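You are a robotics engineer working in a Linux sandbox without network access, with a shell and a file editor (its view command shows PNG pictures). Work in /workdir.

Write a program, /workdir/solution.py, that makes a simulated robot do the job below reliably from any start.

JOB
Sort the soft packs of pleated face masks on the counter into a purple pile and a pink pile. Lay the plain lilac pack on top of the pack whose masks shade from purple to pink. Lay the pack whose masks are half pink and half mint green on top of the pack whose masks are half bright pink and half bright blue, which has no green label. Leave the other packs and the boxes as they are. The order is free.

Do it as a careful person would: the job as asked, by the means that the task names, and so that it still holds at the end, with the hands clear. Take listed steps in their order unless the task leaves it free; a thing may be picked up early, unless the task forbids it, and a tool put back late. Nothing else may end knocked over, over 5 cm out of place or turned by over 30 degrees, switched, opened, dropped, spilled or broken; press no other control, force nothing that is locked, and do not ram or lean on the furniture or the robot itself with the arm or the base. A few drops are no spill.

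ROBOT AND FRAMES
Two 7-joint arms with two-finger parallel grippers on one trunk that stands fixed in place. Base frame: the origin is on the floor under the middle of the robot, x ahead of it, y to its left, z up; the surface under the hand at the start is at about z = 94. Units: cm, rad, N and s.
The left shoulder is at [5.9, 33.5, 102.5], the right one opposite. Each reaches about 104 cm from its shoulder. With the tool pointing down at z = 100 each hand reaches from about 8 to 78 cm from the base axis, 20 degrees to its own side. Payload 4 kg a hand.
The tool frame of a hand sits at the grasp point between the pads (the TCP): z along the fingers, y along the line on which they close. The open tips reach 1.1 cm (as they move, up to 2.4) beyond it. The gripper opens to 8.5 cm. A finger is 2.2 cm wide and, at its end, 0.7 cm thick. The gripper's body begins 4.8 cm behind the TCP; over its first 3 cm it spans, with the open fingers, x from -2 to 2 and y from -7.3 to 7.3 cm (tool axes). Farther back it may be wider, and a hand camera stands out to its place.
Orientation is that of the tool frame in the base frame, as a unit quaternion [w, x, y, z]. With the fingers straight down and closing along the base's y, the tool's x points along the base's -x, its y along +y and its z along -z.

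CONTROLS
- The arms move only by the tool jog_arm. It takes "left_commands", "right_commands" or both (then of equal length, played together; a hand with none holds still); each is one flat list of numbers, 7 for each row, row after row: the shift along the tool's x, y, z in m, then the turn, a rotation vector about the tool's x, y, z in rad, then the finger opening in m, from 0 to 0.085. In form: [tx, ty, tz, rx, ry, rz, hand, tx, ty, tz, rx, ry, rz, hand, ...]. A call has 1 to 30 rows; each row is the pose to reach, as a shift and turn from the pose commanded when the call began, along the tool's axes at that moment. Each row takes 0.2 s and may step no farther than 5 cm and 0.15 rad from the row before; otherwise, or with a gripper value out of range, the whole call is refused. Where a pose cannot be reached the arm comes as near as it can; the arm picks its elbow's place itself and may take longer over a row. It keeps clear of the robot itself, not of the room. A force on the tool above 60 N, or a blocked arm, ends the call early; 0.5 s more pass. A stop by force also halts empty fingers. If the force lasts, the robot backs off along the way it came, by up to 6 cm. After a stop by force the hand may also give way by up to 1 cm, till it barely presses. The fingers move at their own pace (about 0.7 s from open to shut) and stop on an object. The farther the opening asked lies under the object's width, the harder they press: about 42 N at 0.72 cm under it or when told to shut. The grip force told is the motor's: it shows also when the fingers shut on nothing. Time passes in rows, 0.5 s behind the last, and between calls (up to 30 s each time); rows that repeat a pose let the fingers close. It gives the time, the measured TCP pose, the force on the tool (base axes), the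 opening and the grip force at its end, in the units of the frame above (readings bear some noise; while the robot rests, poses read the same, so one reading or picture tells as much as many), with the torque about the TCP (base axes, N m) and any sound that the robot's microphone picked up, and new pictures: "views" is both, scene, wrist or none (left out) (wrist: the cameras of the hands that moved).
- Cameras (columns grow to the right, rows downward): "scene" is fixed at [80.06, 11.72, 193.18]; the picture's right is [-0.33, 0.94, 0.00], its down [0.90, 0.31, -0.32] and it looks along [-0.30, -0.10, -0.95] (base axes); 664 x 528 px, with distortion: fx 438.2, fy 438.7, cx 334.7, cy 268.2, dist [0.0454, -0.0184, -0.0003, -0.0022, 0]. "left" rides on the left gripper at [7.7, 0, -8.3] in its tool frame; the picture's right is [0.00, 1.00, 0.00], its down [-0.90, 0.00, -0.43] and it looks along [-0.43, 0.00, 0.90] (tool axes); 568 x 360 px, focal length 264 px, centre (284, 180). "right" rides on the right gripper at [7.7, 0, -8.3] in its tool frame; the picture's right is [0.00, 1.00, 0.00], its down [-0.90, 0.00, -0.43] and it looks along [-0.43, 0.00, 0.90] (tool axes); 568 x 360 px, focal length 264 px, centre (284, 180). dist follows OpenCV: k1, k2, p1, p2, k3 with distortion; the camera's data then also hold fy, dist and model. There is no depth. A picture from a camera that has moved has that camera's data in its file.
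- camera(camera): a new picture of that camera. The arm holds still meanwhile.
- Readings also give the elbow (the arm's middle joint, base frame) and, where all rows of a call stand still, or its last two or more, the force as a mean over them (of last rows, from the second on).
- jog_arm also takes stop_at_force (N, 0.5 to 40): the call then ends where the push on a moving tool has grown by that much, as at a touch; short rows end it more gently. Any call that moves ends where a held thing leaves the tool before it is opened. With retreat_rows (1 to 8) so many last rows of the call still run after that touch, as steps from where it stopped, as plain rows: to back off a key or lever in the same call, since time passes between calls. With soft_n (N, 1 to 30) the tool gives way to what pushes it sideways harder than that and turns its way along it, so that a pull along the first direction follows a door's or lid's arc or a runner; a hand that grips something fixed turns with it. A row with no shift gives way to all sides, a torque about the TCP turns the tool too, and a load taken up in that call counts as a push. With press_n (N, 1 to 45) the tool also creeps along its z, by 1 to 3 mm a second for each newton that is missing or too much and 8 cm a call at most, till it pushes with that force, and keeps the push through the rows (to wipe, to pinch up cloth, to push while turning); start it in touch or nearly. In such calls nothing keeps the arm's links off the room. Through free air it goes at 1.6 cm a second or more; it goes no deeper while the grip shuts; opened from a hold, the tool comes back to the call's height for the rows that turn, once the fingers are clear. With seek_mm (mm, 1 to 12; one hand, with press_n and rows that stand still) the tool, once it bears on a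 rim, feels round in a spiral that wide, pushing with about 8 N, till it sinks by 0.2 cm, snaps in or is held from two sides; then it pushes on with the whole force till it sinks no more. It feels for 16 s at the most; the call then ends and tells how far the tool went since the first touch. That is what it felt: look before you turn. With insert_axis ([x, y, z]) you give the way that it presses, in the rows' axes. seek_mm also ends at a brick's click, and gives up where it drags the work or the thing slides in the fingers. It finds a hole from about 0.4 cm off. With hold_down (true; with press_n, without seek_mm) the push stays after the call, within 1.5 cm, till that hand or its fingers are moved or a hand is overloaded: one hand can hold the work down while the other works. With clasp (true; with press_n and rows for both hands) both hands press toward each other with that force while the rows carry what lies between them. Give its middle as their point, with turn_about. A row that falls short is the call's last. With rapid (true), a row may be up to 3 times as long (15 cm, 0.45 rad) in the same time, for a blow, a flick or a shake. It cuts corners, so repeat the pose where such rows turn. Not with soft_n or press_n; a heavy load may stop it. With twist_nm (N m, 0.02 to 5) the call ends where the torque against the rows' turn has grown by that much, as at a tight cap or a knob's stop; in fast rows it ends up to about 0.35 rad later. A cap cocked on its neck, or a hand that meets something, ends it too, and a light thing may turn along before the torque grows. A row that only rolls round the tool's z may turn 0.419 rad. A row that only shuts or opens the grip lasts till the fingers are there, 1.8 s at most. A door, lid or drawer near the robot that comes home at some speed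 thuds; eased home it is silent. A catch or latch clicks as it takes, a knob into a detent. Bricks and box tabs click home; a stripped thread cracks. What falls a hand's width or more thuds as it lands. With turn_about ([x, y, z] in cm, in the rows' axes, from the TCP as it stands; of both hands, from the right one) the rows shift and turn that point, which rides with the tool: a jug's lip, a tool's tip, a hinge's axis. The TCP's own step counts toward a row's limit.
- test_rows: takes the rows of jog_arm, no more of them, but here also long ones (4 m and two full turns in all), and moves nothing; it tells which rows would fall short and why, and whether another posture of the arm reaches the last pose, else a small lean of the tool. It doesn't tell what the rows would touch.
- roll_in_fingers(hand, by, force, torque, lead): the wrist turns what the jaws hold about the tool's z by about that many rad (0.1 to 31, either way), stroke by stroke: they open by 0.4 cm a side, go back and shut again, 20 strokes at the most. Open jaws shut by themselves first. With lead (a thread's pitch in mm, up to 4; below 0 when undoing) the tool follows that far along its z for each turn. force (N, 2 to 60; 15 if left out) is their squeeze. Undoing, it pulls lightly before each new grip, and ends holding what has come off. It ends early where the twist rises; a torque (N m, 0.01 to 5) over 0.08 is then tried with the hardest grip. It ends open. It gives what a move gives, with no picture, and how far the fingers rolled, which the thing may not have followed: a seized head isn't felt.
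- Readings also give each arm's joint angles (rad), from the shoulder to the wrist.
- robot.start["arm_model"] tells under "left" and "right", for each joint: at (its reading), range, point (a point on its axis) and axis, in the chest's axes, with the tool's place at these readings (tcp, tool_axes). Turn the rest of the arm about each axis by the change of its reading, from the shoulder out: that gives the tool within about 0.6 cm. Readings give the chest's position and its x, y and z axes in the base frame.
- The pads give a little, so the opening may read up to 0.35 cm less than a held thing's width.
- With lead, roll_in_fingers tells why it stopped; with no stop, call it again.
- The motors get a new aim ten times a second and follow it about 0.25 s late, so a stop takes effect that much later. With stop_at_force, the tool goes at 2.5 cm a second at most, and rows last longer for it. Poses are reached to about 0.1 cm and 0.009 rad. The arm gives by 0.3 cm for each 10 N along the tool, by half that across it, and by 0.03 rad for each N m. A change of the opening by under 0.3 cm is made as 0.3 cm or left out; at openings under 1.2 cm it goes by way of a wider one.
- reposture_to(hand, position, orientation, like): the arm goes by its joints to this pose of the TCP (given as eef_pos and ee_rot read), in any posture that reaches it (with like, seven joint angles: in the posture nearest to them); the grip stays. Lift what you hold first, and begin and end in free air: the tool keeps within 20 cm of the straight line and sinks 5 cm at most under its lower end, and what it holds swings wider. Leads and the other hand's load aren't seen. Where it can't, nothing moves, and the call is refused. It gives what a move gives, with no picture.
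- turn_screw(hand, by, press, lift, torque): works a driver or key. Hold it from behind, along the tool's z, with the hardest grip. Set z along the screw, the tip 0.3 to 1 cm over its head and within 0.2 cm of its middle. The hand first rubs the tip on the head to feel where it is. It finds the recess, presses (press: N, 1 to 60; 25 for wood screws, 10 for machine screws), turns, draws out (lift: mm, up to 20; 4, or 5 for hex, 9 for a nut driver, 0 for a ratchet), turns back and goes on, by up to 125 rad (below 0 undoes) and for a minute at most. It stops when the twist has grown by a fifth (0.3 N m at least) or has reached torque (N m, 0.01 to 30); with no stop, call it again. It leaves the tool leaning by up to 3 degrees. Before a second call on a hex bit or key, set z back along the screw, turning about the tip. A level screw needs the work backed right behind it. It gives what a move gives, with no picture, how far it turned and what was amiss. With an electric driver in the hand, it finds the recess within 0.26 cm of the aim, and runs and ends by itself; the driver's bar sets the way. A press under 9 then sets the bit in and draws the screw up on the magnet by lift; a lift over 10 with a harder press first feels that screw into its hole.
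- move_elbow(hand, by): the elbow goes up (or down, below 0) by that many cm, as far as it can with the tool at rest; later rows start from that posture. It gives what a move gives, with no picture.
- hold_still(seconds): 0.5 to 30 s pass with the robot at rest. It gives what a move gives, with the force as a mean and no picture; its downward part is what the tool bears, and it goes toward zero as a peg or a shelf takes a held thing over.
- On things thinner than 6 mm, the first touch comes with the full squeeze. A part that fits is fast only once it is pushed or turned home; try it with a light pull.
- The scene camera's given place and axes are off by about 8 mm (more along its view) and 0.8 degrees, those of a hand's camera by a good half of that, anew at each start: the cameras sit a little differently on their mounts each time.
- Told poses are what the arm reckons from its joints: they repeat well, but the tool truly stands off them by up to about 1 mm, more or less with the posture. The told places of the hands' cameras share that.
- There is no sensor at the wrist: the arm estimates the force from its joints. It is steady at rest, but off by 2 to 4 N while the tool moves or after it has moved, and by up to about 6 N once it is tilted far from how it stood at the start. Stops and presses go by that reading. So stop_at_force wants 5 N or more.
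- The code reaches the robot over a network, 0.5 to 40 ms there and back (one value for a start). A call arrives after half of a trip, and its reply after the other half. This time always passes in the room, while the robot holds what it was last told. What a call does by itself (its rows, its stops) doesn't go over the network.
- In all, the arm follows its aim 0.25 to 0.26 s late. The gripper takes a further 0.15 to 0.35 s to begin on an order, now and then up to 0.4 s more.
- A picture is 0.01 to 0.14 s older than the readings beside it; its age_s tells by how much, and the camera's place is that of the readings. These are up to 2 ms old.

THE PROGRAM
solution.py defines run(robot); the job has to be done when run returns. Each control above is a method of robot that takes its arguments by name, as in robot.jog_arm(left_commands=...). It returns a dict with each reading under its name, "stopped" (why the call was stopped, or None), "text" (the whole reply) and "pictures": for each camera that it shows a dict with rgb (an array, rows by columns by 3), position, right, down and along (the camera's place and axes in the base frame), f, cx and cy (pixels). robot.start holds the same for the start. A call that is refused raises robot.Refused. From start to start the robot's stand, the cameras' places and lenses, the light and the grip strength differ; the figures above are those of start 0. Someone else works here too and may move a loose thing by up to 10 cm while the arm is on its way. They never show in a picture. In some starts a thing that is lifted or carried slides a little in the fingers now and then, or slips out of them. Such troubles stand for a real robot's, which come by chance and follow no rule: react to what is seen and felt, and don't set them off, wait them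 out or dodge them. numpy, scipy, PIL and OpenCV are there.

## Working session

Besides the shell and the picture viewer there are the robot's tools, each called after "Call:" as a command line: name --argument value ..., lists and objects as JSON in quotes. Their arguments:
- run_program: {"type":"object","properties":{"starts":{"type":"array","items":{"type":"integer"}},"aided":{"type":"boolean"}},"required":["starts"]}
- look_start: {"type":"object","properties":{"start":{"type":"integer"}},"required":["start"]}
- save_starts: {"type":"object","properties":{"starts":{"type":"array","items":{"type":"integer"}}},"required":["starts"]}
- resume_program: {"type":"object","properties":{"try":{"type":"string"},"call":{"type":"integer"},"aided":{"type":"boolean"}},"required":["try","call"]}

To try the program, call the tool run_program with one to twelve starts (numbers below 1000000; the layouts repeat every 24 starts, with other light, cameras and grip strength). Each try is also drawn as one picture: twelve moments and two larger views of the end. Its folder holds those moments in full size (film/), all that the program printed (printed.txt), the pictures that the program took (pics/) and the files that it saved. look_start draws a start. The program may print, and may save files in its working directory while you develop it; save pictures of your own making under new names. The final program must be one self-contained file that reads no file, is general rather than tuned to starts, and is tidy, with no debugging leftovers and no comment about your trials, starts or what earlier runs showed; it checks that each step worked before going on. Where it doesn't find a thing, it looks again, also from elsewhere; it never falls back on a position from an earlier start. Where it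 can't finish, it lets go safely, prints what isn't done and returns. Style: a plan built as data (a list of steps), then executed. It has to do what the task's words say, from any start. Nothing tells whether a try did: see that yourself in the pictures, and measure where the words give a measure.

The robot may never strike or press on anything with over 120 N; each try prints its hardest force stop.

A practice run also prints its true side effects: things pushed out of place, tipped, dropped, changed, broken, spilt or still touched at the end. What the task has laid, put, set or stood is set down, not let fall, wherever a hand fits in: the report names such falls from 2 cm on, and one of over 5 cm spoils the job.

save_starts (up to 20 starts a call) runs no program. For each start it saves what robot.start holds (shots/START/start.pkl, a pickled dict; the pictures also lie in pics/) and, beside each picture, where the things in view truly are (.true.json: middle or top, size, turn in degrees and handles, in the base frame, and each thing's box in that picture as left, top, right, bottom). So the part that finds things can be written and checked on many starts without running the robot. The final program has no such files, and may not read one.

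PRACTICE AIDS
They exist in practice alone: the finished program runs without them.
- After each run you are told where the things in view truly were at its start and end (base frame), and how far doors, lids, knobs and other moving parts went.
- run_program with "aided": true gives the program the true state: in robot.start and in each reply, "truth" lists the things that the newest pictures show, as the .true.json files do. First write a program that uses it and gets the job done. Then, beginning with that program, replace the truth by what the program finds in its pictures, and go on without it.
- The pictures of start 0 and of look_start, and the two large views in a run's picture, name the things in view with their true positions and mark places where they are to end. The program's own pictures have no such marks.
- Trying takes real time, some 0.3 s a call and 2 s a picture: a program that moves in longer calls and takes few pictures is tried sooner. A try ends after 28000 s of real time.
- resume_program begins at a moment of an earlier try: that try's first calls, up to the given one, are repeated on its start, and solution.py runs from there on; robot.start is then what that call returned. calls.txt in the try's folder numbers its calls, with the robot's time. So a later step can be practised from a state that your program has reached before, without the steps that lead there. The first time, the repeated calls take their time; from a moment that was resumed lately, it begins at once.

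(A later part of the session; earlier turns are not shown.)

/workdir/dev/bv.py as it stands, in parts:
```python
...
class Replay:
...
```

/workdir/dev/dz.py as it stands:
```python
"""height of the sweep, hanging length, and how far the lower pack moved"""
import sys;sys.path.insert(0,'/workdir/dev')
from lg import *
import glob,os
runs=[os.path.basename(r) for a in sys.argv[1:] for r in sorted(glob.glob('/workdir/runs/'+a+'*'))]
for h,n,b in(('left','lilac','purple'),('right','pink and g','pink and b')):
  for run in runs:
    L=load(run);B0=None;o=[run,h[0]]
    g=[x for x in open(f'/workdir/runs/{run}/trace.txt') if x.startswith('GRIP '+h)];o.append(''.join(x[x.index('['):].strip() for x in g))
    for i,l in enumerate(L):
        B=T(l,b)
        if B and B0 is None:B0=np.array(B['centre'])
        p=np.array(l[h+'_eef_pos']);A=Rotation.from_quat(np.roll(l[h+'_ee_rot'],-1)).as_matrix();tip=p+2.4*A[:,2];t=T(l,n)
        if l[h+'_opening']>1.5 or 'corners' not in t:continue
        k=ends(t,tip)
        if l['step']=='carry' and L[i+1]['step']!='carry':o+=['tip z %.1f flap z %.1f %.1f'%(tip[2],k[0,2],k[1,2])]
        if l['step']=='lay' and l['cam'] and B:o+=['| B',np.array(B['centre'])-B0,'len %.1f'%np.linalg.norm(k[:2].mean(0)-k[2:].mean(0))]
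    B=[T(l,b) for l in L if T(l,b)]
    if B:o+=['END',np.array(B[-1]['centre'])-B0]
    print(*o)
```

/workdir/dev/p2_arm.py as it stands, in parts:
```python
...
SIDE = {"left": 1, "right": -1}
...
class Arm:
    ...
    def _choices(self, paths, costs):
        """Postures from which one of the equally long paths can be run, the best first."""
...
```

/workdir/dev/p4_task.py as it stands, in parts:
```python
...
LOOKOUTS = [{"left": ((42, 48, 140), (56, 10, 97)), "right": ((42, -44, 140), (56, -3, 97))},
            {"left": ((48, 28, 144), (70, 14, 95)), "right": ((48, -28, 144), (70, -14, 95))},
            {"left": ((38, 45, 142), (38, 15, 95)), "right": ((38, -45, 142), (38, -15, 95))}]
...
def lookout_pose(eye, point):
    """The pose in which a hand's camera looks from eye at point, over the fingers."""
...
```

Call:
run_program --starts '[55,57,74,75,76,77,78,79]' --aided true

```text
start 55: the program ran to its end; ended at 114 s after 66 calls; force stops 0; side effects: none; picture: runs/059_start55/film.png
truly, at the start (base frame, cm): lilac mask pack middle [40.0, 17.0, 101.3], turned -90.0 degrees; purple and pink mask pack middle [71.6, -9.8, 96.2], turned 23.0 degrees; pink and green mask pack middle [40.1, -11.0, 100.5], turned -90.0 degrees; pink and blue mask pack middle [78.2, 16.3, 96.0], turned 101.0 degrees; soap box middle [38.5, 17.0, 99.1], turned -90.0 degrees; soap box middle [45.5, 17.0, 99.1], turned -90.0 degrees; soap box middle [38.5, 17.0, 95.7], turned -90.0 degrees; soap box middle [45.5, 17.0, 95.7], turned -90.0 degrees; pink sweets box middle [38.5, -11.0, 96.7], turned 0.0 degrees; kitchen scale tare button middle [45.9, 37.5, 95.9], slid to -0.0 (shut 0.0, open 0.2); berry chew bar middle [40.5, -11.0, 95.2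], turned 0.0 degrees; berry chew bar middle [43.0, -11.0, 95.2], turned 1.0 degrees; kitchen scale middle [54.5, 43.0, 94.9], turned -90.0 degrees; green-label mask pack middle [74.4, 27.8, 95.2], turned 95.0 degrees; green-label mask pack middle [72.0, -2.1, 95.5], turned 6.0 degrees
truly, at the end (base frame, cm): lilac mask pack middle [70.7, -11.2, 97.1]; purple and pink mask pack middle [71.4, -9.9, 96.1], turned 24.0 degrees; pink and green mask pack middle [79.0, 15.9, 97.1]; pink and blue mask pack middle [78.1, 16.5, 95.9], turned 100.0 degrees; kitchen scale tare button middle [45.9, 37.5, 95.9], slid to -0.0 (shut 0.0, open 0.2); kitchen scale middle [54.5, 43.0, 94.9], turned -90.0 degrees; soap box middle [45.5, 17.0, 99.1], turned -90.0 degrees; soap box middle [38.5, 17.0, 99.1], turned -90.0 degrees; soap box middle [45.5, 17.0, 95.7], turned -90.0 degrees; soap box middle [38.5, 17.0, 95.7], turned -90.0 degrees; pink sweets box middle [38.5, -11.0, 96.7], turned 0.0 degrees
truly, parts that move: kitchen scale tare button slides from 0 (shut) to 2 (open) mm: -0 at the start, -0 to -0 on the way, -0 at the end
Done: the lilac pack on the purple and pink pack.
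Done: the pink and green pack on the pink and blue pack.

start 57: the program ran to its end; ended at 119 s after 68 calls; force stops 0; side effects: none; picture: runs/059_start57/film.png
truly, at the start (base frame, cm): lilac mask pack middle [35.0, 17.0, 101.3], turned -90.0 degrees; purple and pink mask pack middle [66.6, -9.8, 96.2], turned 23.0 degrees; pink and green mask pack middle [35.1, -11.0, 100.5], turned -90.0 degrees; pink and blue mask pack middle [73.2, 16.3, 96.0], turned 101.0 degrees; soap box middle [40.5, 17.0, 99.1], turned -90.0 degrees; soap box middle [33.5, 17.0, 99.1], turned -90.0 degrees; soap box middle [40.5, 17.0, 95.7], turned -90.0 degrees; soap box middle [33.5, 17.0, 95.7], turned -90.0 degrees; pink sweets box middle [33.5, -11.0, 96.7], turned 0.0 degrees; kitchen scale tare button middle [40.9, 37.5, 95.9], slid to -0.0 (shut 0.0, open 0.2); kitchen scale middle [49.5, 43.0, 94.9], turned -90.0 degrees; green-label mask pack middle [69.4, 27.8, 95.2], turned 95.0 degrees; green-label mask pack middle [67.0, -2.1, 95.5], turned 6.0 degrees; kids mask pack middle [78.2, -11.2, 96.4], turned 128.0 degrees; kids mask pack middle [73.7, -42.8, 94.6], turned 76.0 degrees; white mask pack middle [82.1, 18.7, 95.8], turned -170.0 degrees
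truly, at the end (base frame, cm): lilac mask pack middle [67.9, -8.8, 96.7]; purple and pink mask pack middle [66.1, -9.4, 95.6]; pink and green mask pack middle [74.4, 16.1, 96.4]; pink and blue mask pack middle [72.8, 16.4, 95.3]; kitchen scale tare button middle [40.9, 37.5, 95.9], slid to -0.0 (shut 0.0, open 0.2); kitchen scale middle [49.5, 43.0, 94.9], turned -90.0 degrees; soap box middle [40.5, 17.0, 99.1], turned -90.0 degrees; soap box middle [33.5, 17.0, 99.1], turned -90.0 degrees; soap box middle [40.5, 17.0, 95.7], turned -90.0 degrees; soap box middle [33.5, 17.0, 95.7], turned -90.0 degrees
truly, parts that move: kitchen scale tare button slides from 0 (shut) to 2 (open) mm: -0 at the start, -0 to -0 on the way, -0 at the end
Done: the lilac pack on the purple and pink pack.
Done: the pink and green pack on the pink and blue pack.

start 74: the program ran to its end; ended at 114 s after 67 calls; force stops 0; side effects: none; picture: runs/059_start74/film.png
truly, at the start (base frame, cm): lilac mask pack middle [45.0, 17.0, 101.3], turned -90.0 degrees; purple and pink mask pack middle [76.6, -9.8, 96.2], turned 23.0 degrees; pink and green mask pack middle [45.1, -11.0, 100.5], turned -90.0 degrees; pink and blue mask pack middle [83.2, 16.3, 96.0], turned 101.0 degrees; soap box middle [43.5, 17.0, 99.1], turned -90.0 degrees; soap box middle [50.5, 17.0, 99.1], turned -90.0 degrees; soap box middle [43.5, 17.0, 95.7], turned -90.0 degrees; soap box middle [50.5, 17.0, 95.7], turned -90.0 degrees; pink sweets box middle [43.5, -11.0, 96.7], turned 0.0 degrees; berry chew bar middle [45.5, -11.0, 95.2], turned 0.0 degrees; berry chew bar middle [48.0, -11.0, 95.2], turned 1.0 degrees; kitchen scale tare button middle [50.9, 37.5, 95.9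], slid to -0.0 (shut 0.0, open 0.2); kitchen scale middle [59.5, 43.0, 94.9], turned -90.0 degrees; green-label mask pack middle [79.4, 27.8, 95.2], turned 95.0 degrees; green-label mask pack middle [77.0, -2.1, 95.5], turned 6.0 degrees
truly, at the end (base frame, cm): lilac mask pack middle [78.4, -9.3, 97.6]; purple and pink mask pack middle [76.3, -9.9, 96.1], turned 24.0 degrees; pink and green mask pack middle [83.6, 15.9, 97.0]; pink and blue mask pack middle [83.0, 16.6, 95.9], turned 100.0 degrees; kitchen scale tare button middle [50.9, 37.5, 95.9], slid to -0.0 (shut 0.0, open 0.2); kitchen scale middle [59.5, 43.0, 94.9], turned -90.0 degrees; soap box middle [43.5, 17.0, 99.1], turned -90.0 degrees; soap box middle [50.5, 17.0, 99.1], turned -90.0 degrees; soap box middle [43.5, 17.0, 95.7], turned -90.0 degrees; soap box middle [50.5, 17.0, 95.7], turned -90.0 degrees; pink sweets box middle [43.5, -11.0, 96.7], turned 0.0 degrees
truly, parts that move: kitchen scale tare button slides from 0 (shut) to 2 (open) mm: -0 at the start, -0 to -0 on the way, -0 at the end
Done: the lilac pack on the purple and pink pack.
Done: the pink and green pack on the pink and blue pack.

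start 75: the program ran to its end; ended at 121 s after 67 calls; force stops 0; side effects: none; picture: runs/059_start75/film.png
truly, at the start (base frame, cm): lilac mask pack middle [40.0, 17.0, 101.3], turned -90.0 degrees; purple and pink mask pack middle [71.6, -9.8, 96.2], turned 23.0 degrees; pink and green mask pack middle [40.1, -11.0, 100.5], turned -90.0 degrees; pink and blue mask pack middle [78.2, 16.3, 96.0], turned 101.0 degrees; pink sweets box middle [38.5, -11.0, 96.7], turned 0.0 degrees; berry chew bar middle [43.0, -11.0, 95.2], turned 1.0 degrees; berry chew bar middle [40.5, -11.0, 95.2], turned 0.0 degrees; soap box middle [45.5, 17.0, 99.1], turned -90.0 degrees; soap box middle [38.5, 17.0, 95.7], turned -90.0 degrees; soap box middle [45.5, 17.0, 95.7], turned -90.0 degrees; kitchen scale tare button middle [45.9, 37.5, 95.9], slid to -0.0 (shut 0.0, open 0.2); kitchen scale middle [54.5, 43.0, 94.9], turned -90.0 degrees; green-label mask pack middle [72.0, -2.1, 95.5], turned 6.0 degrees; green-label mask pack middle [74.4, 27.8, 95.2], turned 95.0 degrees; kids mask pack middle [83.2, -11.2, 96.4], turned 128.0 degrees
truly, at the end (base frame, cm): lilac mask pack middle [71.9, -9.9, 97.4]; purple and pink mask pack middle [71.3, -9.9, 96.1], turned 24.0 degrees; pink and green mask pack middle [78.0, 16.2, 97.0]; pink and blue mask pack middle [78.0, 16.6, 95.9], turned 100.0 degrees; kitchen scale tare button middle [45.9, 37.5, 95.9], slid to -0.0 (shut 0.0, open 0.2); kitchen scale middle [54.5, 43.0, 94.9], turned -90.0 degrees; soap box middle [45.5, 17.0, 99.1], turned -90.0 degrees; soap box middle [38.5, 17.0, 99.1], turned -90.0 degrees; soap box middle [45.5, 17.0, 95.7], turned -90.0 degrees; soap box middle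 [38.5, 17.0, 95.7], turned -90.0 degrees
truly, parts that move: kitchen scale tare button slides from 0 (shut) to 2 (open) mm: -0 at the start, -0 to -0 on the way, -0 at the end
Done: the lilac pack on the purple and pink pack.
Done: the pink and green pack on the pink and blue pack.

start 76: the program ran to its end; ended at 127 s after 65 calls; force stops 0; side effects: none; picture: runs/059_start76/film.png
truly, at the start (base frame, cm): lilac mask pack middle [40.0, 22.0, 101.3], turned -90.0 degrees; purple and pink mask pack middle [71.6, -4.8, 96.2], turned 23.0 degrees; pink and green mask pack middle [40.1, -6.0, 100.5], turned -90.0 degrees; pink and blue mask pack middle [78.2, 21.3, 96.0], turned 101.0 degrees; soap box middle [38.5, 22.0, 99.1], turned -90.0 degrees; soap box middle [45.5, 22.0, 99.1], turned -90.0 degrees; soap box middle [38.5, 22.0, 95.7], turned -90.0 degrees; soap box middle [45.5, 22.0, 95.7], turned -90.0 degrees; pink sweets box middle [38.5, -6.0, 96.7], turned 0.0 degrees; berry chew bar middle [38.0, -6.0, 95.2], turned -1.0 degrees; berry chew bar middle [40.5, -6.0, 95.2], turned 0.0 degrees; berry chew bar middle [43.0, -6.0, 95.2], turned 1.0 degrees; kitchen scale tare button middle [45.9, 42.5, 95.9], slid to -0.0 (shut 0.0, open 0.2); kitchen scale middle [54.5, 48.0, 94.9], turned -90.0 degrees; green-label mask pack middle [74.4, 32.8, 95.2], turned 95.0 degrees
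truly, at the end (base frame, cm): lilac mask pack middle [71.9, -4.4, 97.4]; purple and pink mask pack middle [71.3, -4.9, 96.1], turned 24.0 degrees; pink and green mask pack middle [78.0, 20.1, 97.1]; pink and blue mask pack middle [78.0, 21.6, 96.0], turned 100.0 degrees; kitchen scale tare button middle [45.9, 42.5, 95.9], slid to -0.0 (shut 0.0, open 0.2); kitchen scale middle [54.5, 48.0, 94.9], turned -90.0 degrees; soap box middle [45.5, 22.0, 99.1], turned -90.0 degrees; soap box middle [38.5, 22.0, 99.1], turned -90.0 degrees; soap box middle [45.5, 22.0, 95.7], turned -90.0 degrees; soap box middle [38.5, 22.0, 95.7], turned -90.0 degrees
truly, parts that move: kitchen scale tare button slides from 0 (shut) to 2 (open) mm: -0 at the start, -0 to -0 on the way, -0 at the end
Done: the lilac pack on the purple and pink pack.
Done: the pink and green pack on the pink and blue pack.

start 77: the program ran to its end; ended at 123 s after 66 calls; force stops 0; side effects: none; picture: runs/059_start77/film.png
truly, at the start (base frame, cm): lilac mask pack middle [35.0, 17.0, 101.3], turned -90.0 degrees; purple and pink mask pack middle [66.6, -9.8, 96.2], turned 23.0 degrees; pink and green mask pack middle [35.1, -11.0, 100.5], turned -90.0 degrees; pink and blue mask pack middle [73.2, 16.3, 96.0], turned 101.0 degrees; soap box middle [33.5, 17.0, 99.1], turned -90.0 degrees; soap box middle [40.5, 17.0, 99.1], turned -90.0 degrees; pink sweets box middle [33.5, -11.0, 96.7], turned 0.0 degrees; soap box middle [33.5, 17.0, 95.7], turned -90.0 degrees; berry chew bar middle [35.5, -11.0, 95.2], turned 0.0 degrees; berry chew bar middle [33.0, -11.0, 95.2], turned -1.0 degrees; berry chew bar middle [38.0, -11.0, 95.2], turned 1.0 degrees;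 soap box middle [40.5, 17.0, 95.7], turned -90.0 degrees; kitchen scale tare button middle [40.9, 37.5, 95.9], slid to -0.0 (shut 0.0, open 0.2); kitchen scale middle [49.5, 43.0, 94.9], turned -90.0 degrees; green-label mask pack middle [67.0, -2.1, 95.5], turned 6.0 degrees
truly, at the end (base frame, cm): lilac mask pack middle [67.9, -10.3, 97.5]; purple and pink mask pack middle [66.3, -9.9, 96.1], turned 24.0 degrees; pink and green mask pack middle [73.6, 15.9, 97.1]; pink and blue mask pack middle [73.0, 16.6, 95.9], turned 100.0 degrees; kitchen scale tare button middle [40.9, 37.5, 95.9], slid to -0.0 (shut 0.0, open 0.2); kitchen scale middle [49.5, 43.0, 94.9], turned -90.0 degrees; soap box middle [40.5, 17.0, 99.1], turned -90.0 degrees; soap box middle [33.5, 17.0, 99.1], turned -90.0 degrees; soap box middle [40.5, 17.0, 95.7], turned -90.0 degrees
truly, parts that move: kitchen scale tare button slides from 0 (shut) to 2 (open) mm: -0 at the start, -0 to -0 on the way, -0 at the end
Done: the lilac pack on the purple and pink pack.
Done: the pink and green pack on the pink and blue pack.

start 78: the program ran to its end; ended at 116 s after 65 calls; force stops 0; side effects: none; picture: runs/059_start78/film.png
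truly, at the start (base frame, cm): lilac mask pack middle [45.0, 17.0, 101.3], turned -90.0 degrees; purple and pink mask pack middle [76.6, -9.8, 96.2], turned 23.0 degrees; pink and green mask pack middle [45.1, -11.0, 100.5], turned -90.0 degrees; pink and blue mask pack middle [83.2, 16.3, 96.0], turned 101.0 degrees; soap box middle [43.5, 17.0, 99.1], turned -90.0 degrees; soap box middle [50.5, 17.0, 99.1], turned -90.0 degrees; soap box middle [43.5, 17.0, 95.7], turned -90.0 degrees; pink sweets box middle [43.5, -11.0, 96.7], turned 0.0 degrees; soap box middle [50.5, 17.0, 95.7], turned -90.0 degrees; berry chew bar middle [45.5, -11.0, 95.2], turned 0.0 degrees; kitchen scale tare button middle [50.9, 37.5, 95.9], slid to -0.0 (shut 0.0, open 0.2); berry chew bar middle [48.0, -11.0, 95.2], turned 1.0 degrees; kitchen scale middle [59.5, 43.0, 94.9], turned -90.0 degrees
truly, at the end (base frame, cm): lilac mask pack middle [77.9, -10.4, 96.8]; purple and pink mask pack middle [76.4, -9.7, 95.9]; pink and green mask pack middle [83.9, 14.7, 97.2]; pink and blue mask pack middle [83.1, 16.5, 96.0], turned 100.0 degrees; kitchen scale tare button middle [50.9, 37.5, 95.9], slid to -0.0 (shut 0.0, open 0.2); kitchen scale middle [59.5, 43.0, 94.9], turned -90.0 degrees; soap box middle [43.5, 17.0, 99.1], turned -90.0 degrees; soap box middle [50.5, 17.0, 99.1], turned -90.0 degrees; soap box middle [43.5, 17.0, 95.7], turned -90.0 degrees; soap box middle [50.5, 17.0, 95.7], turned -90.0 degrees; pink sweets box middle [43.5, -11.0, 96.7], turned 0.0 degrees
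truly, parts that move: kitchen scale tare button slides from 0 (shut) to 2 (open) mm: -0 at the start, -0 to -0 on the way, -0 at the end
Done: the lilac pack on the purple and pink pack.
Done: the pink and green pack on the pink and blue pack.

start 79: the program ran to its end; ended at 117 s after 66 calls; force stops 0; side effects: none; picture: runs/059_start79/film.png
truly, at the start (base frame, cm): lilac mask pack middle [40.0, 17.0, 101.3], turned -90.0 degrees; purple and pink mask pack middle [71.6, -9.8, 96.2], turned 23.0 degrees; pink and green mask pack middle [40.1, -11.0, 100.5], turned -90.0 degrees; pink and blue mask pack middle [78.2, 16.3, 96.0], turned 101.0 degrees; soap box middle [38.5, 17.0, 99.1], turned -90.0 degrees; soap box middle [45.5, 17.0, 99.1], turned -90.0 degrees; soap box middle [38.5, 17.0, 95.7], turned -90.0 degrees; soap box middle [45.5, 17.0, 95.7], turned -90.0 degrees; kitchen scale tare button middle [45.9, 37.5, 95.9], slid to -0.0 (shut 0.0, open 0.2); pink sweets box middle [38.5, -11.0, 96.7], turned 0.0 degrees; kitchen scale middle [54.5, 43.0, 94.9], turned -90.0 degrees; green-label mask pack middle [74.4, 27.8, 95.2], turned 95.0 degrees
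truly, at the end (base frame, cm): lilac mask pack middle [70.9, -10.6, 97.2]; purple and pink mask pack middle [71.3, -9.9, 96.1], turned 24.0 degrees; pink and green mask pack middle [78.5, 17.0, 97.0]; pink and blue mask pack middle [78.0, 16.6, 95.9], turned 100.0 degrees; kitchen scale tare button middle [45.9, 37.5, 95.9], slid to -0.0 (shut 0.0, open 0.2); kitchen scale middle [54.5, 43.0, 94.9], turned -90.0 degrees; soap box middle [45.5, 17.0, 99.1], turned -90.0 degrees; soap box middle [38.5, 17.0, 99.1], turned -90.0 degrees; soap box middle [45.5, 17.0, 95.7], turned -90.0 degrees; soap box middle [38.5, 17.0, 95.7], turned -90.0 degrees; pink sweets box middle [38.5, -11.0, 96.7], turned 0.0 degrees
truly, parts that move: kitchen scale tare button slides from 0 (shut) to 2 (open) mm: -0 at the start, -0 to -0 on the way, -0 at the end
Done: the lilac pack on the purple and pink pack.
Done: the pink and green pack on the pink and blue pack.
```

```bash
cd /workdir/dev; python3 dz.py 059; python3 ly.py 059
```

```text
059_start55 l [ 50.   0. 180.  22.] tip z 123.1 flap z 103.0 112.1 | B [0. 0. 0.] len 24.4 END [-0.2 -0.1 -0.1]
059_start57 l [ 50.   0. 180.  22.] tip z 122.1 flap z 111.2 101.7 | B [-0.1  0.   0. ] len 24.7 END [-0.5  0.4 -0.6]
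059_start74 l [ 42.   0. 180.  22.] tip z 123.0 flap z 101.9 102.0 | B [-0.1  0.   0. ] len 24.8 END [-0.3 -0.1 -0.1]
059_start75 l [ 42.   0. 180.  22.] tip z 123.3 flap z 102.0 101.8 | B [-0.1  0.   0. ] len 24.5 END [-0.3 -0.1 -0.1]
059_start76 l [50.  0.  0. 22.] tip z 122.6 flap z 102.4 102.3 | B [-0.1  0.   0. ] len 24.9 END [-0.3 -0.1 -0.1]
059_start77 l [ 42.   0. 180.  22.] tip z 123.0 flap z 102.1 102.1 | B [-0.1  0.   0. ] len 24.5 END [-0.3 -0.1 -0.1]
059_start78 l [ 42.   0. 180.  22.] tip z 122.6 flap z 101.5 101.5 | B [-0.1  0.   0. ] len 24.8 END [-0.2  0.1 -0.3]
059_start79 l [ 42.   0. 180.  22.] tip z 122.3 flap z 101.1 104.3 | B [-0.1  0.   0. ] len 24.8 END [-0.3 -0.1 -0.1]
059_start55 r [35.   0.   0.  14.5] tip z 123.5 flap z 101.8 101.2 | B [-0.1  0.2 -0.1] len 24.6 END [-0.1  0.2 -0.1]
059_start57 r [35.  0.  0. 22.] tip z 122.5 flap z 123.5 101.0 | B [-0.1  0.2  0. ] len 24.4 END [-0.4  0.1 -0.7]
059_start74 r [35.   0.   0.  14.5] tip z 123.4 flap z 102.4 102.8 | B [-0.1  0.2  0. ] len 24.4 END [-0.2  0.3 -0.1]
059_start75 r [35.   0.   0.  14.5] tip z 123.5 flap z 103.2 102.9 | B [-0.2  0.3  0. ] len 24.1 END [-0.2  0.3 -0.1]
059_start76 r [50.   0.   0.  14.5] tip z 123.3 flap z 104.5 103.4 | B [-0.1  0.3  0. ] len 24.2 END [-0.2  0.3  0. ]
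059_start77 r [35.  0.  0. 22.] tip z 123.1 flap z 114.4 102.5 | B [-0.1  0.2  0. ] len 24.3 END [-0.2  0.3 -0.1]
059_start78 r [35.   0.   0.  14.5] tip z 122.4 flap z 103.6 103.6 | B [0.  0.1 0. ] len 24.2 END [-0.1  0.2  0. ]
059_start79 r [35.   0.   0.  14.5] tip z 123.2 flap z 102.2 101.6 | B [-0.1  0.2  0. ] len 24.4 END [-0.2  0.3 -0.1]
059_start55 l [ 50.   0. 180.  22.] | d 2.8 p -6 | lay d 2.7 p -6 e 0.4 -1.0 -10 | END 1.0 -1.2 -11
059_start57 l [ 50.   0. 180.  22.] | d 3.2 p 5 | lay d 2.9 p 13 e -0.1 2.0 9 | END 0.3 1.9 7
059_start74 l [ 42.   0. 180.  22.] | d 3.0 p 2 | lay d 2.8 p 10 e -0.0 2.2 7 | END 0.3 2.2 6
059_start75 l [ 42.   0. 180.  22.] | d 3.0 p -3 | lay d 2.8 p 2 e -0.2 0.7 -2 | END 0.2 0.6 -3
059_start76 l [50.  0.  0. 22.] | d 3.2 p 1 | lay d 2.9 p -2 e -0.2 0.7 -1 | END -0.1 0.7 -2
059_start77 l [ 42.   0. 180.  22.] | d 3.0 p 9 | lay d 3.0 p 9 e 0.3 1.3 6 | END 1.0 1.2 5
059_start78 l [ 42.   0. 180.  22.] | d 2.9 p -0 | lay d 2.6 p 5 e 0.8 1.2 -1 | END 1.2 1.0 -2
059_start79 l [ 42.   0. 180.  22.] | d 2.8 p -2 | lay d 2.5 p 0 e 0.1 -0.3 -6 | END 0.4 -0.7 -7
059_start55 r [35.   0.   0.  14.5] | d 2.2 p 0 | lay d 2.1 p 2 e 1.3 -0.9 -1 | END 0.8 -0.8 -1
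059_start57 r [35.  0.  0. 22.] | d 2.5 p -9 | lay d 2.6 p 3 e 0.8 -0.6 -3 | END 1.5 -0.6 -3
059_start74 r [35.   0.   0.  14.5] | d 2.9 p 8 | lay d 2.6 p 7 e -0.1 -0.8 -6 | END 0.4 -0.9 -5
059_start75 r [35.   0.   0.  14.5] | d 3.3 p 1 | lay d 2.9 p -1 e -0.5 -0.5 2 | END -0.1 -0.4 2
059_start76 r [50.   0.   0.  14.5] | d 3.0 p -2 | lay d 2.9 p 8 e -0.3 -1.6 -7 | END -0.3 -1.5 -6
059_start77 r [35.  0.  0. 22.] | d 3.0 p 3 | lay d 2.7 p 3 e 0.0 -0.8 -2 | END 0.4 -0.9 -1
059_start78 r [35.   0.   0.  14.5] | d 3.4 p -15 | lay d 2.4 p 8 e 0.0 -2.0 -8 | END 0.4 -1.9 -8
059_start79 r [35.   0.   0.  14.5] | d 2.3 p -1 | lay d 2.3 p 0 e 0.4 0.1 1 | END 0.8 0.3 2
```

View /workdir/runs/059_start74/film.png

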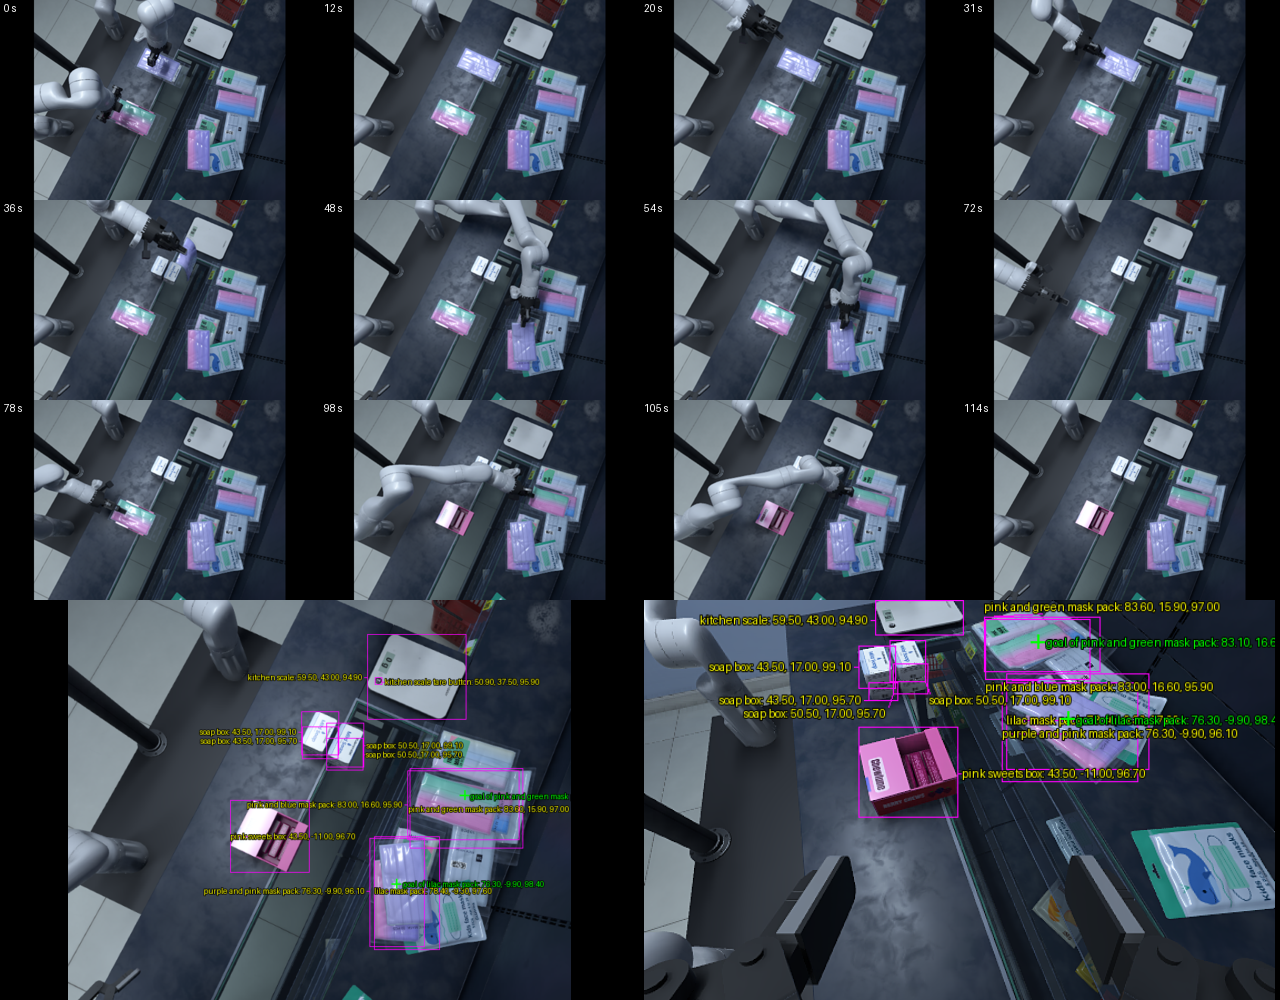

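```bash
cd /workdir/dev; python3 ly.py 054 056 | grep " l " | cut -c1-150; cat ../runs/058_start62/printed.txt | cut -c1-200; grep -v "test\|take jog\|let_go jog" ../runs/058_start62/trace.txt | cut -c1-175 | sed -n 12,75p
```

```text
054_start55 l [ 42   0 180] | d 2.9 p 7 | lay d 2.7 p -0 e -0.3 0.1 -5 | END 0.3 -0.0 -5
054_start57 l [ 50   0 180] | d 3.0 p -3 | lay d 2.8 p 2 e -0.5 -0.2 -5 | END 0.3 -0.4 -5
054_start58 l [ 42   0 180] | d 2.0 p -4 | lay d 1.1 p 2 e 0.5 0.4 -5 | END 0.7 0.3 -6
054_start59 l [ 42   0 180] | d 2.9 p -6 | lay d 2.8 p -8 e -0.8 -1.3 -14 | END -0.8 -1.9 -14
054_start61 l [ 42   0 180] | d 2.6 p -5 | lay d 2.5 p -7 e -0.4 -1.0 -13 | END 0.1 -1.9 -13
054_start62 l [ 42   0 180] | d 2.6 p -2 | lay d 2.5 p -2 e -0.2 -0.9 -8 | END 0.5 -1.3 -9
054_start66 l [ 42   0 180] | d 2.7 p -6 | lay d 2.7 p 3 e 0.3 0.5 -2 | END 1.4 -0.0 -2
054_start70 l [ 42   0 180] | d 3.0 p 1 | lay d 2.7 p 0 e -0.7 0.3 -4 | END -0.2 0.2 -3
056_start55 l [ 50.   0. 180.  22.] | d 3.2 p -1 | lay d 3.2 p 4 e 0.2 1.8 3 | END 0.5 1.7 2
056_start57 l [ 50.   0. 180.  22.] | d 3.1 p 1 | lay d 2.9 p 4 e -0.1 0.4 -1 | END 0.7 -0.3 0
056_start58 l [ 42.   0. 180.  22.] | d 1.8 p -1 | lay d 1.4 p 2 e 1.1 0.7 -3 | END 1.4 0.7 -3
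056_start59 l [ 42.   0. 180.  22.] | d 3.0 p -2 | lay d 2.8 p -3 e 0.3 -0.4 -8 | END 0.5 -0.5 -8
056_start61 l [ 50.   0. 180.  22.] | d 2.3 p 6 | lay d 1.6 p 9 e 1.5 2.2 4 | lay d 1.6 p 7 e -0.6 0.9 -2 | END -0.4 0.6 -4
056_start62 l [ 42.   0. 180.  22.] | d 3.0 p 1 | lay d 2.8 p 6 e 0.4 1.1 1 | END 0.7 1.0 1
056_start72 l [50.  0.  0. 22.] | d 3.3 p 2 | lay d 3.1 p -0 e -0.3 0.2 -4 | END -0.0 0.2 -5
056_start73 l [ 50.   0. 180.  22.] | d 3.5 p -1 | lay d 3.2 p 2 e -0.2 0.5 0 | END 0.1 0.5 -1
SCEN end lil
carry failed: the right hand cannot reach its lookout
take failed: jog_arm was refused: the controller broke the call off; the robot may have moved
survey failed: the left hand cannot reach its lookout
choose_grip failed: no hand can carry the lilac pack to its pile
choose_grip failed: no hand can carry the lilac pack to its pile
survey failed: the left hand cannot reach its lookout
SCEN end pin
inspect failed: the pink and green pack does not lie squarely on its pile
carry failed: the right hand cannot reach its lookout
NOT done: the lilac pack on the purple and pink pack.
Done: the pink and green pack on the pink and blue pack.
   fit 18 lilac [92.5 36.3 84.4 19.8] [-0.04  0.16 -0.05  9.    0.4 ] foot [80.76 32.08 85.1 ]
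19 lift jog_ 47.1 left [ 79.5 -17.1 122.4] op 0.23 F [-2.3, -1.1, -1.3] 
20 lift jog_ 49.2 left [ 79.5 -17.1 122.5] op 3.01 F [-1.6, -0.6, -0.9] 
21 lift jog_ 51.1 left [ 79.5 -17.1 122.5] op 0.59 F [-1.6, -0.6, -0.8] 
22 carry jog_ 52.0 left [ 80.9 -19.  122.1] op 0.59 F [-1.9, -0.3, -2.4] 
   fit 24 purple and pink [ 76.2  -9.9  96.7 108.8] [ 0.03 -0.19  0.04  9.    0.    0.16] foot [ 80.26 -21.72  96.23]
   fit 24 purple and pink [87.8 19.7 96.2  1.6] [ 0.08 -0.27  0.47  9.    0.    0.29] foot [75.57 19.4  93.25]
25 carry repo 55.0 right [ 47.4 -28.4 132.7] op 8.51 F [-1.9, 0.1, -2.4] 
   fit 27 purple and pink [ 76.1 -10.   96.7 111.4] [ 0.03 -0.19  0.04  9.    0.    0.2 ] foot [ 80.7  -21.61  96.23]
   fit 27 purple and pink [ 75.4 -10.   97.7 111.2] [ 0.05 -0.22  0.02  9.    0.    0.17] foot [ 79.95 -21.61  96.96]
28 free_hand jog_ 62.1 left [ 73.    0.4 101.3] op 0.59 F [-1.3, -0.5, -1.5] 
29 free_hand jog_ 62.8 left [ 73.    0.9 100.6] op 0.59 F [0.3, 0.6, -1.3] 
30 free_hand jog_ 64.9 left [ 73.4  -0.4 101.3] op 4.97 F [-1.1, -0.6, -1.1] 
31 free_hand jog_ 67.3 left [ 72.8   0.9 100.3] op 4.97 F [-1.2, -0.9, -1.2] 
32 free_hand jog_ 69.2 left [ 72.    3.1 100.6] op 4.97 F [-0.5, 0.4, -1.1] 
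33 free_hand jog_ 72.2 left [ 71.1   5.4 118.3] op 4.97 F [-1.3, 0.3, -1.5] 
34 survey jog_ 73.5 left [ 71.1   5.3 118.3] op 8.51 F [-1.4, 0.4, -1.4] 
35 survey repo 77.5 left [ 42.8  45.9 128.9] op 8.51 F [-0.8, -0.6, -1.8] 
36 survey repo 80.1 right [ 42.9 -41.5 128.9] op 8.51 F [-2.4, 0.0, -0.9] 
   fit 38 lilac [ 78.4 -17.5  96.7 -70.5] [-0.23  0.19  0.01  9.    0.44  0.63] foot [74.21 -5.74 99.61]
39 choose_grip repo 86.0 left [ 76.9 -14.4 117. ] op 8.51 F [-2.0, -1.4, -0.9] 
GRIP left TopGrip [45 20]
   fit 41 lilac [ 78.5 -17.3  96.7 -69.8] [-0.19  0.24 -0.06  9.    0.26  0.49] foot [74.22 -5.54 99.36]
   REFUSED jog_arm was refused: the controller broke the call off; the robot may have moved
45 survey jog_ 103.0 left [ 74.2 -11.4 100.2] op 7.04 F [-0.7, -0.6, -1.3] 
46 survey jog_ 104.7 left [ 74.6 -11.7 117. ] op 8.32 F [-1.9, 0.0, -1.4] 
47 survey repo 109.7 left [ 42.7  45.9 128.9] op 8.32 F [-1.0, -1.5, -2.0] 
   fit 49 lilac [ 80.5 -13.8  94.6 -12.2] [ 0.06 -0.06  0.04  9.    0.4   0.35] foot [ 68.31 -11.11  93.67]
   fit 49 purple and pink [87.  16.6 96.4  7. ] [ 0.07 -0.07 -0.03  9.    0.29  0.23] foot [74.64 15.09 95.7 ]
50 survey repo 113.0 left [ 47.4  28.4 132.7] op 8.32 F [-2.2, 1.3, -0.6] 
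51 survey repo 115.6 right [ 47.4 -28.4 132.7] op 8.51 F [-1.3, -0.9, -1.3] 
   fit 53 lilac [ 81.2 -13.7  95.5   0.7] [-0.2   0.12  0.09  9.    0.3   0.42] foot [ 68.74 -13.9   97.58]
   fit 53 purple and pink [ 40.  -12.3  99.1 181.3] [-0.01  0.05  0.3   9.    0.17  0.13] foot [ 52.36 -12.05  97.93]
54 survey repo 119.1 left [ 42.8  45.9 128.9] op 8.32 F [-1.1, -3.3, -1.6] 
55 survey repo 121.6 right [ 42.9 -41.6 129. ] op 8.51 F [-1.4, -1.1, 1.3] 
   fit 57 lilac [ 81.  -14.2  95.6   1.7] [-0.13  0.01  0.12  9.    0.39  0.4 ] foot [ 68.56 -14.54  96.67]
   fit 57 purple and pink [87.1 16.5 96.3  6.3] [ 0.06 -0.07 -0.01  9.    0.28  0.23] foot [74.69 15.12 95.7 ]
58 survey repo 124.9 left [ 47.3  28.4 132.7] op 8.32 F [-1.7, 1.0, -1.6] 
59 survey repo 127.5 right [ 47.4 -28.4 132.7] op 8.51 F [-2.9, 0.8, -1.0] 
   fit 61 lilac [ 81.3 -13.8  95.4   1.6] [-0.19  0.13  0.14  9.    0.31  0.43] foot [ 68.86 -14.15  97.19]
62 choose_grip repo 130.4 left [ 42.8  45.9 128.9] op 8.32 F [0.2, -1.0, -1.2] 
63 choose_grip repo 133.0 right [ 42.8 -41.6 129. ] op 8.51 F [0.2, 0.9, -1.1] 
   fit 65 lilac [ 81.2 -14.3  95.2  -5.7] [-0.09 -0.05  0.5   9.    0.38  0.4 ] foot [ 69.07 -13.14  94.21]
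   fit 65 purple and pink [87.  16.4 96.4  6.3] [ 0.06 -0.08 -0.04  9.    0.28  0.23] foot [74.57 15.04 95.77]
66 survey repo 141.1 left [ 47.3  28.4 132.7] op 8.32 F [-1.0, 0.2, -1.4] 
67 survey repo 143.7 right [ 47.4 -28.4 132.6] op 8.51 F [-2.6, -0.8, -1.1] 
   fit 69 lilac [ 81.1 -13.9  95.6   0.2] [-0.18  0.09  0.09  9.    0.29  0.42] foot [ 68.62 -13.9   97.52]
70 choose_grip repo 146.6 left [ 42.8  45.9 128.8] op 8.32 F [-1.4, -0.4, -0.4] 
71 choose_grip repo 149.2 right [ 42.8 -41.5 129. ] op 8.51 F [0.4, 0.9, -0.9] 
   fit 73 lilac [ 81.1 -14.3  95.7   0.6] [-0.16  0.02  0.14  9.    0.42  0.38] foot [ 68.59 -14.41  97.02]
   fit 73 purple and pink [87.8 16.6 93.9  7. ] [0.05 0.43 0.06 9.   0.41 0.21] foot [75.43 15.06 93.  ]
74 survey repo 157.3 left [ 47.4  28.4 132.7] op 8.32 F [-2.6, 0.9, -2.9] 
75 survey repo 159.9 right [ 47.4 -28.4 132.7] op 8.51 F [-0.1, -1.1, -0.2] 
   fit 77 lilac [ 81.3 -13.8  95.5   1.3] [-0.17  0.12  0.1   9.    0.31  0.42] foot [ 68.79 -14.07  97.27]
   fit 77 purple and pink [ 40.4 -12.7  98.9 187.1] [-0.03 -0.04  0.31  9.    0.16  0.14] foot [ 52.65 -11.21  97.98]
78 survey repo 163.1 left [ 42.8  45.9 128.9] op 8.32 F [-1.8, -1.4, -0.3] 
79 survey repo 165.8 right [ 42.9 -41.5 128.9] op 8.51 F [0.4, 0.4, 0.3] 
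   fit 81 pink and green [ 45.2 -11.   99.8   0.6] [ 0.   -0.02 -0.1   9.    0.77  0.55] foot [ 32.68 -11.1  100.15]
   fit 81 pink and blue [  82.7   15.6   96.1 -173.1] [-0.06  0.07 -0.08  9.    0.79  0.69] foot [95.06 17.14 97.2 ]
82 choose_grip repo 174.9 right [ 32.6 -11.1 119. ] op 8.51 F [-0.2, -0.7, -1.8] 
GRIP right EdgeGrip [35.   0.   0.  14.5]
   fit 84 pink and green [ 45.3 -10.9  99.9   0.5] [ 0.02 -0.04 -0.13  9.    0.76  0.63] foot [ 32.83 -10.98 100.26]
   fit 88 pink and green [ 45.3 -10.8  99.9   0.4] [ 0.02 -0.04 -0.13  9.    0.65  0.76] foot [ 32.86 -10.94 100.26]
   fit 90 pink and green [ 45.1 -10.8 100.8   0.4] [ 0.02 -0.03 -0.13  9.    0.69  0.49] foot [ 32.61 -10.87 101.17]
```

View /workdir/runs/058_start62/film.png

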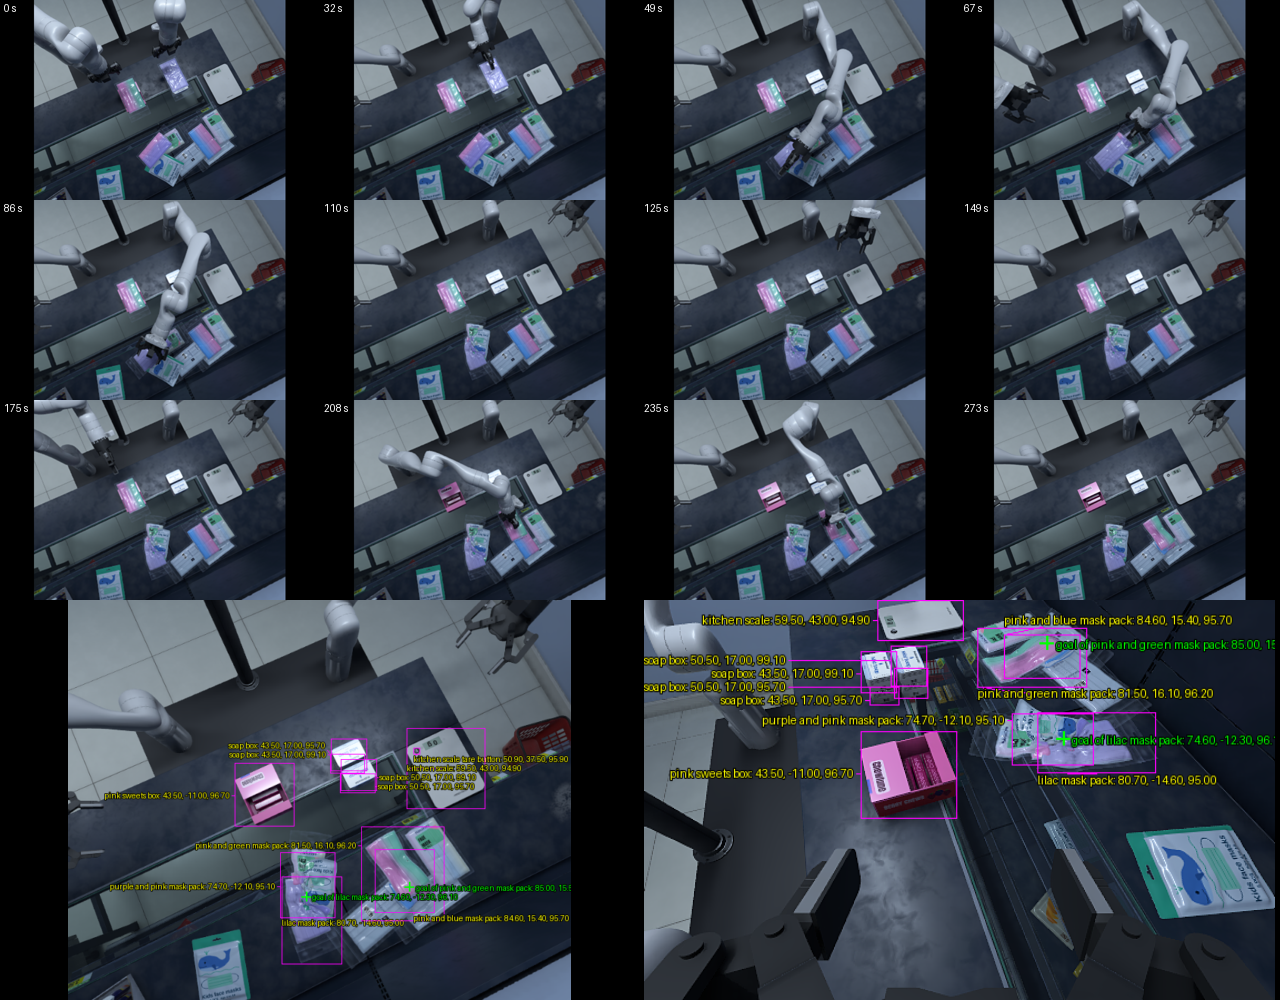

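```bash
cd /workdir/dev; grep -n "REFUSED" ../runs/058_start62/trace.txt | cut -c1-250 | head; cat > lk.py <<'E'
from bv import *
R=Replay('059_start74');rig=R.rig
rig.readings.update({k:v for k,v in R.L[4].items() if k not in('pic','cam')})
def test(eye,pt):
    o=[]
    for arm in rig.arms:
        m=np.array([1,SIDE[arm.name],1]);p=lookout_pose(np.array(eye)*m,np.array(pt)*m);c=arm._choices([[p]],(0,))
        o+=[len(c),round(c[0].merit,1) if c else None]
    print(eye,pt,p.point,*o)
for l in LOOKOUTS:test(*l['left'])
for e,p in [((36,34,140),(36,14,95)),((32,36,138),(38,12,95)),((40,40,138),(36,14,95)),((30,30,138),(38,14,95)),((44,30,140),(40,20,95)),((30,45,138),(40,15,95)),((62,40,136),(48,8,96)),((64,38,134),(50,5,96)),((60,45,134),(45,10,96))]:test(e,p)
E
python3 lk.py
```

```text
43:   REFUSED jog_arm was refused: the controller broke the call off; the robot may have moved
(42, 48, 140) (56, 10, 97) [ 42.78 -45.89 128.9 ] 509 3.0 504 3.0
(48, 28, 144) (70, 14, 95) [ 47.36 -28.41 132.7 ] 537 2.8 540 2.8
(38, 45, 142) (38, 15, 95) [ 38.   -44.86 130.68] 0 None 0 None
(36, 34, 140) (36, 14, 95) [ 36.   -35.55 128.79] 421 0.9 444 0.9
(32, 36, 138) (38, 12, 95) [ 31.91 -36.37 126.68] 477 2.9 504 2.9
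(40, 40, 138) (36, 14, 95) [ 40.01 -40.08 126.68] 0 None 0 None
(30, 30, 138) (38, 14, 95) [ 29.18 -31.63 126.83] 488 2.8 508 2.8
(44, 30, 140) (40, 20, 95) [ 45.33 -33.32 129.26] 0 None 0 None
(30, 45, 138) (40, 15, 95) [ 30.28 -44.16 126.71] 472 2.7 498 2.7
(62, 40, 136) (48, 8, 96) [ 61.27 -38.33 124.83] 0 None 0 None
(64, 38, 134) (50, 5, 96) [ 63.12 -35.93 122.9 ] 0 None 0 None
(60, 45, 134) (45, 10, 96) [ 58.98 -42.62 122.98] 0 None 0 None
```

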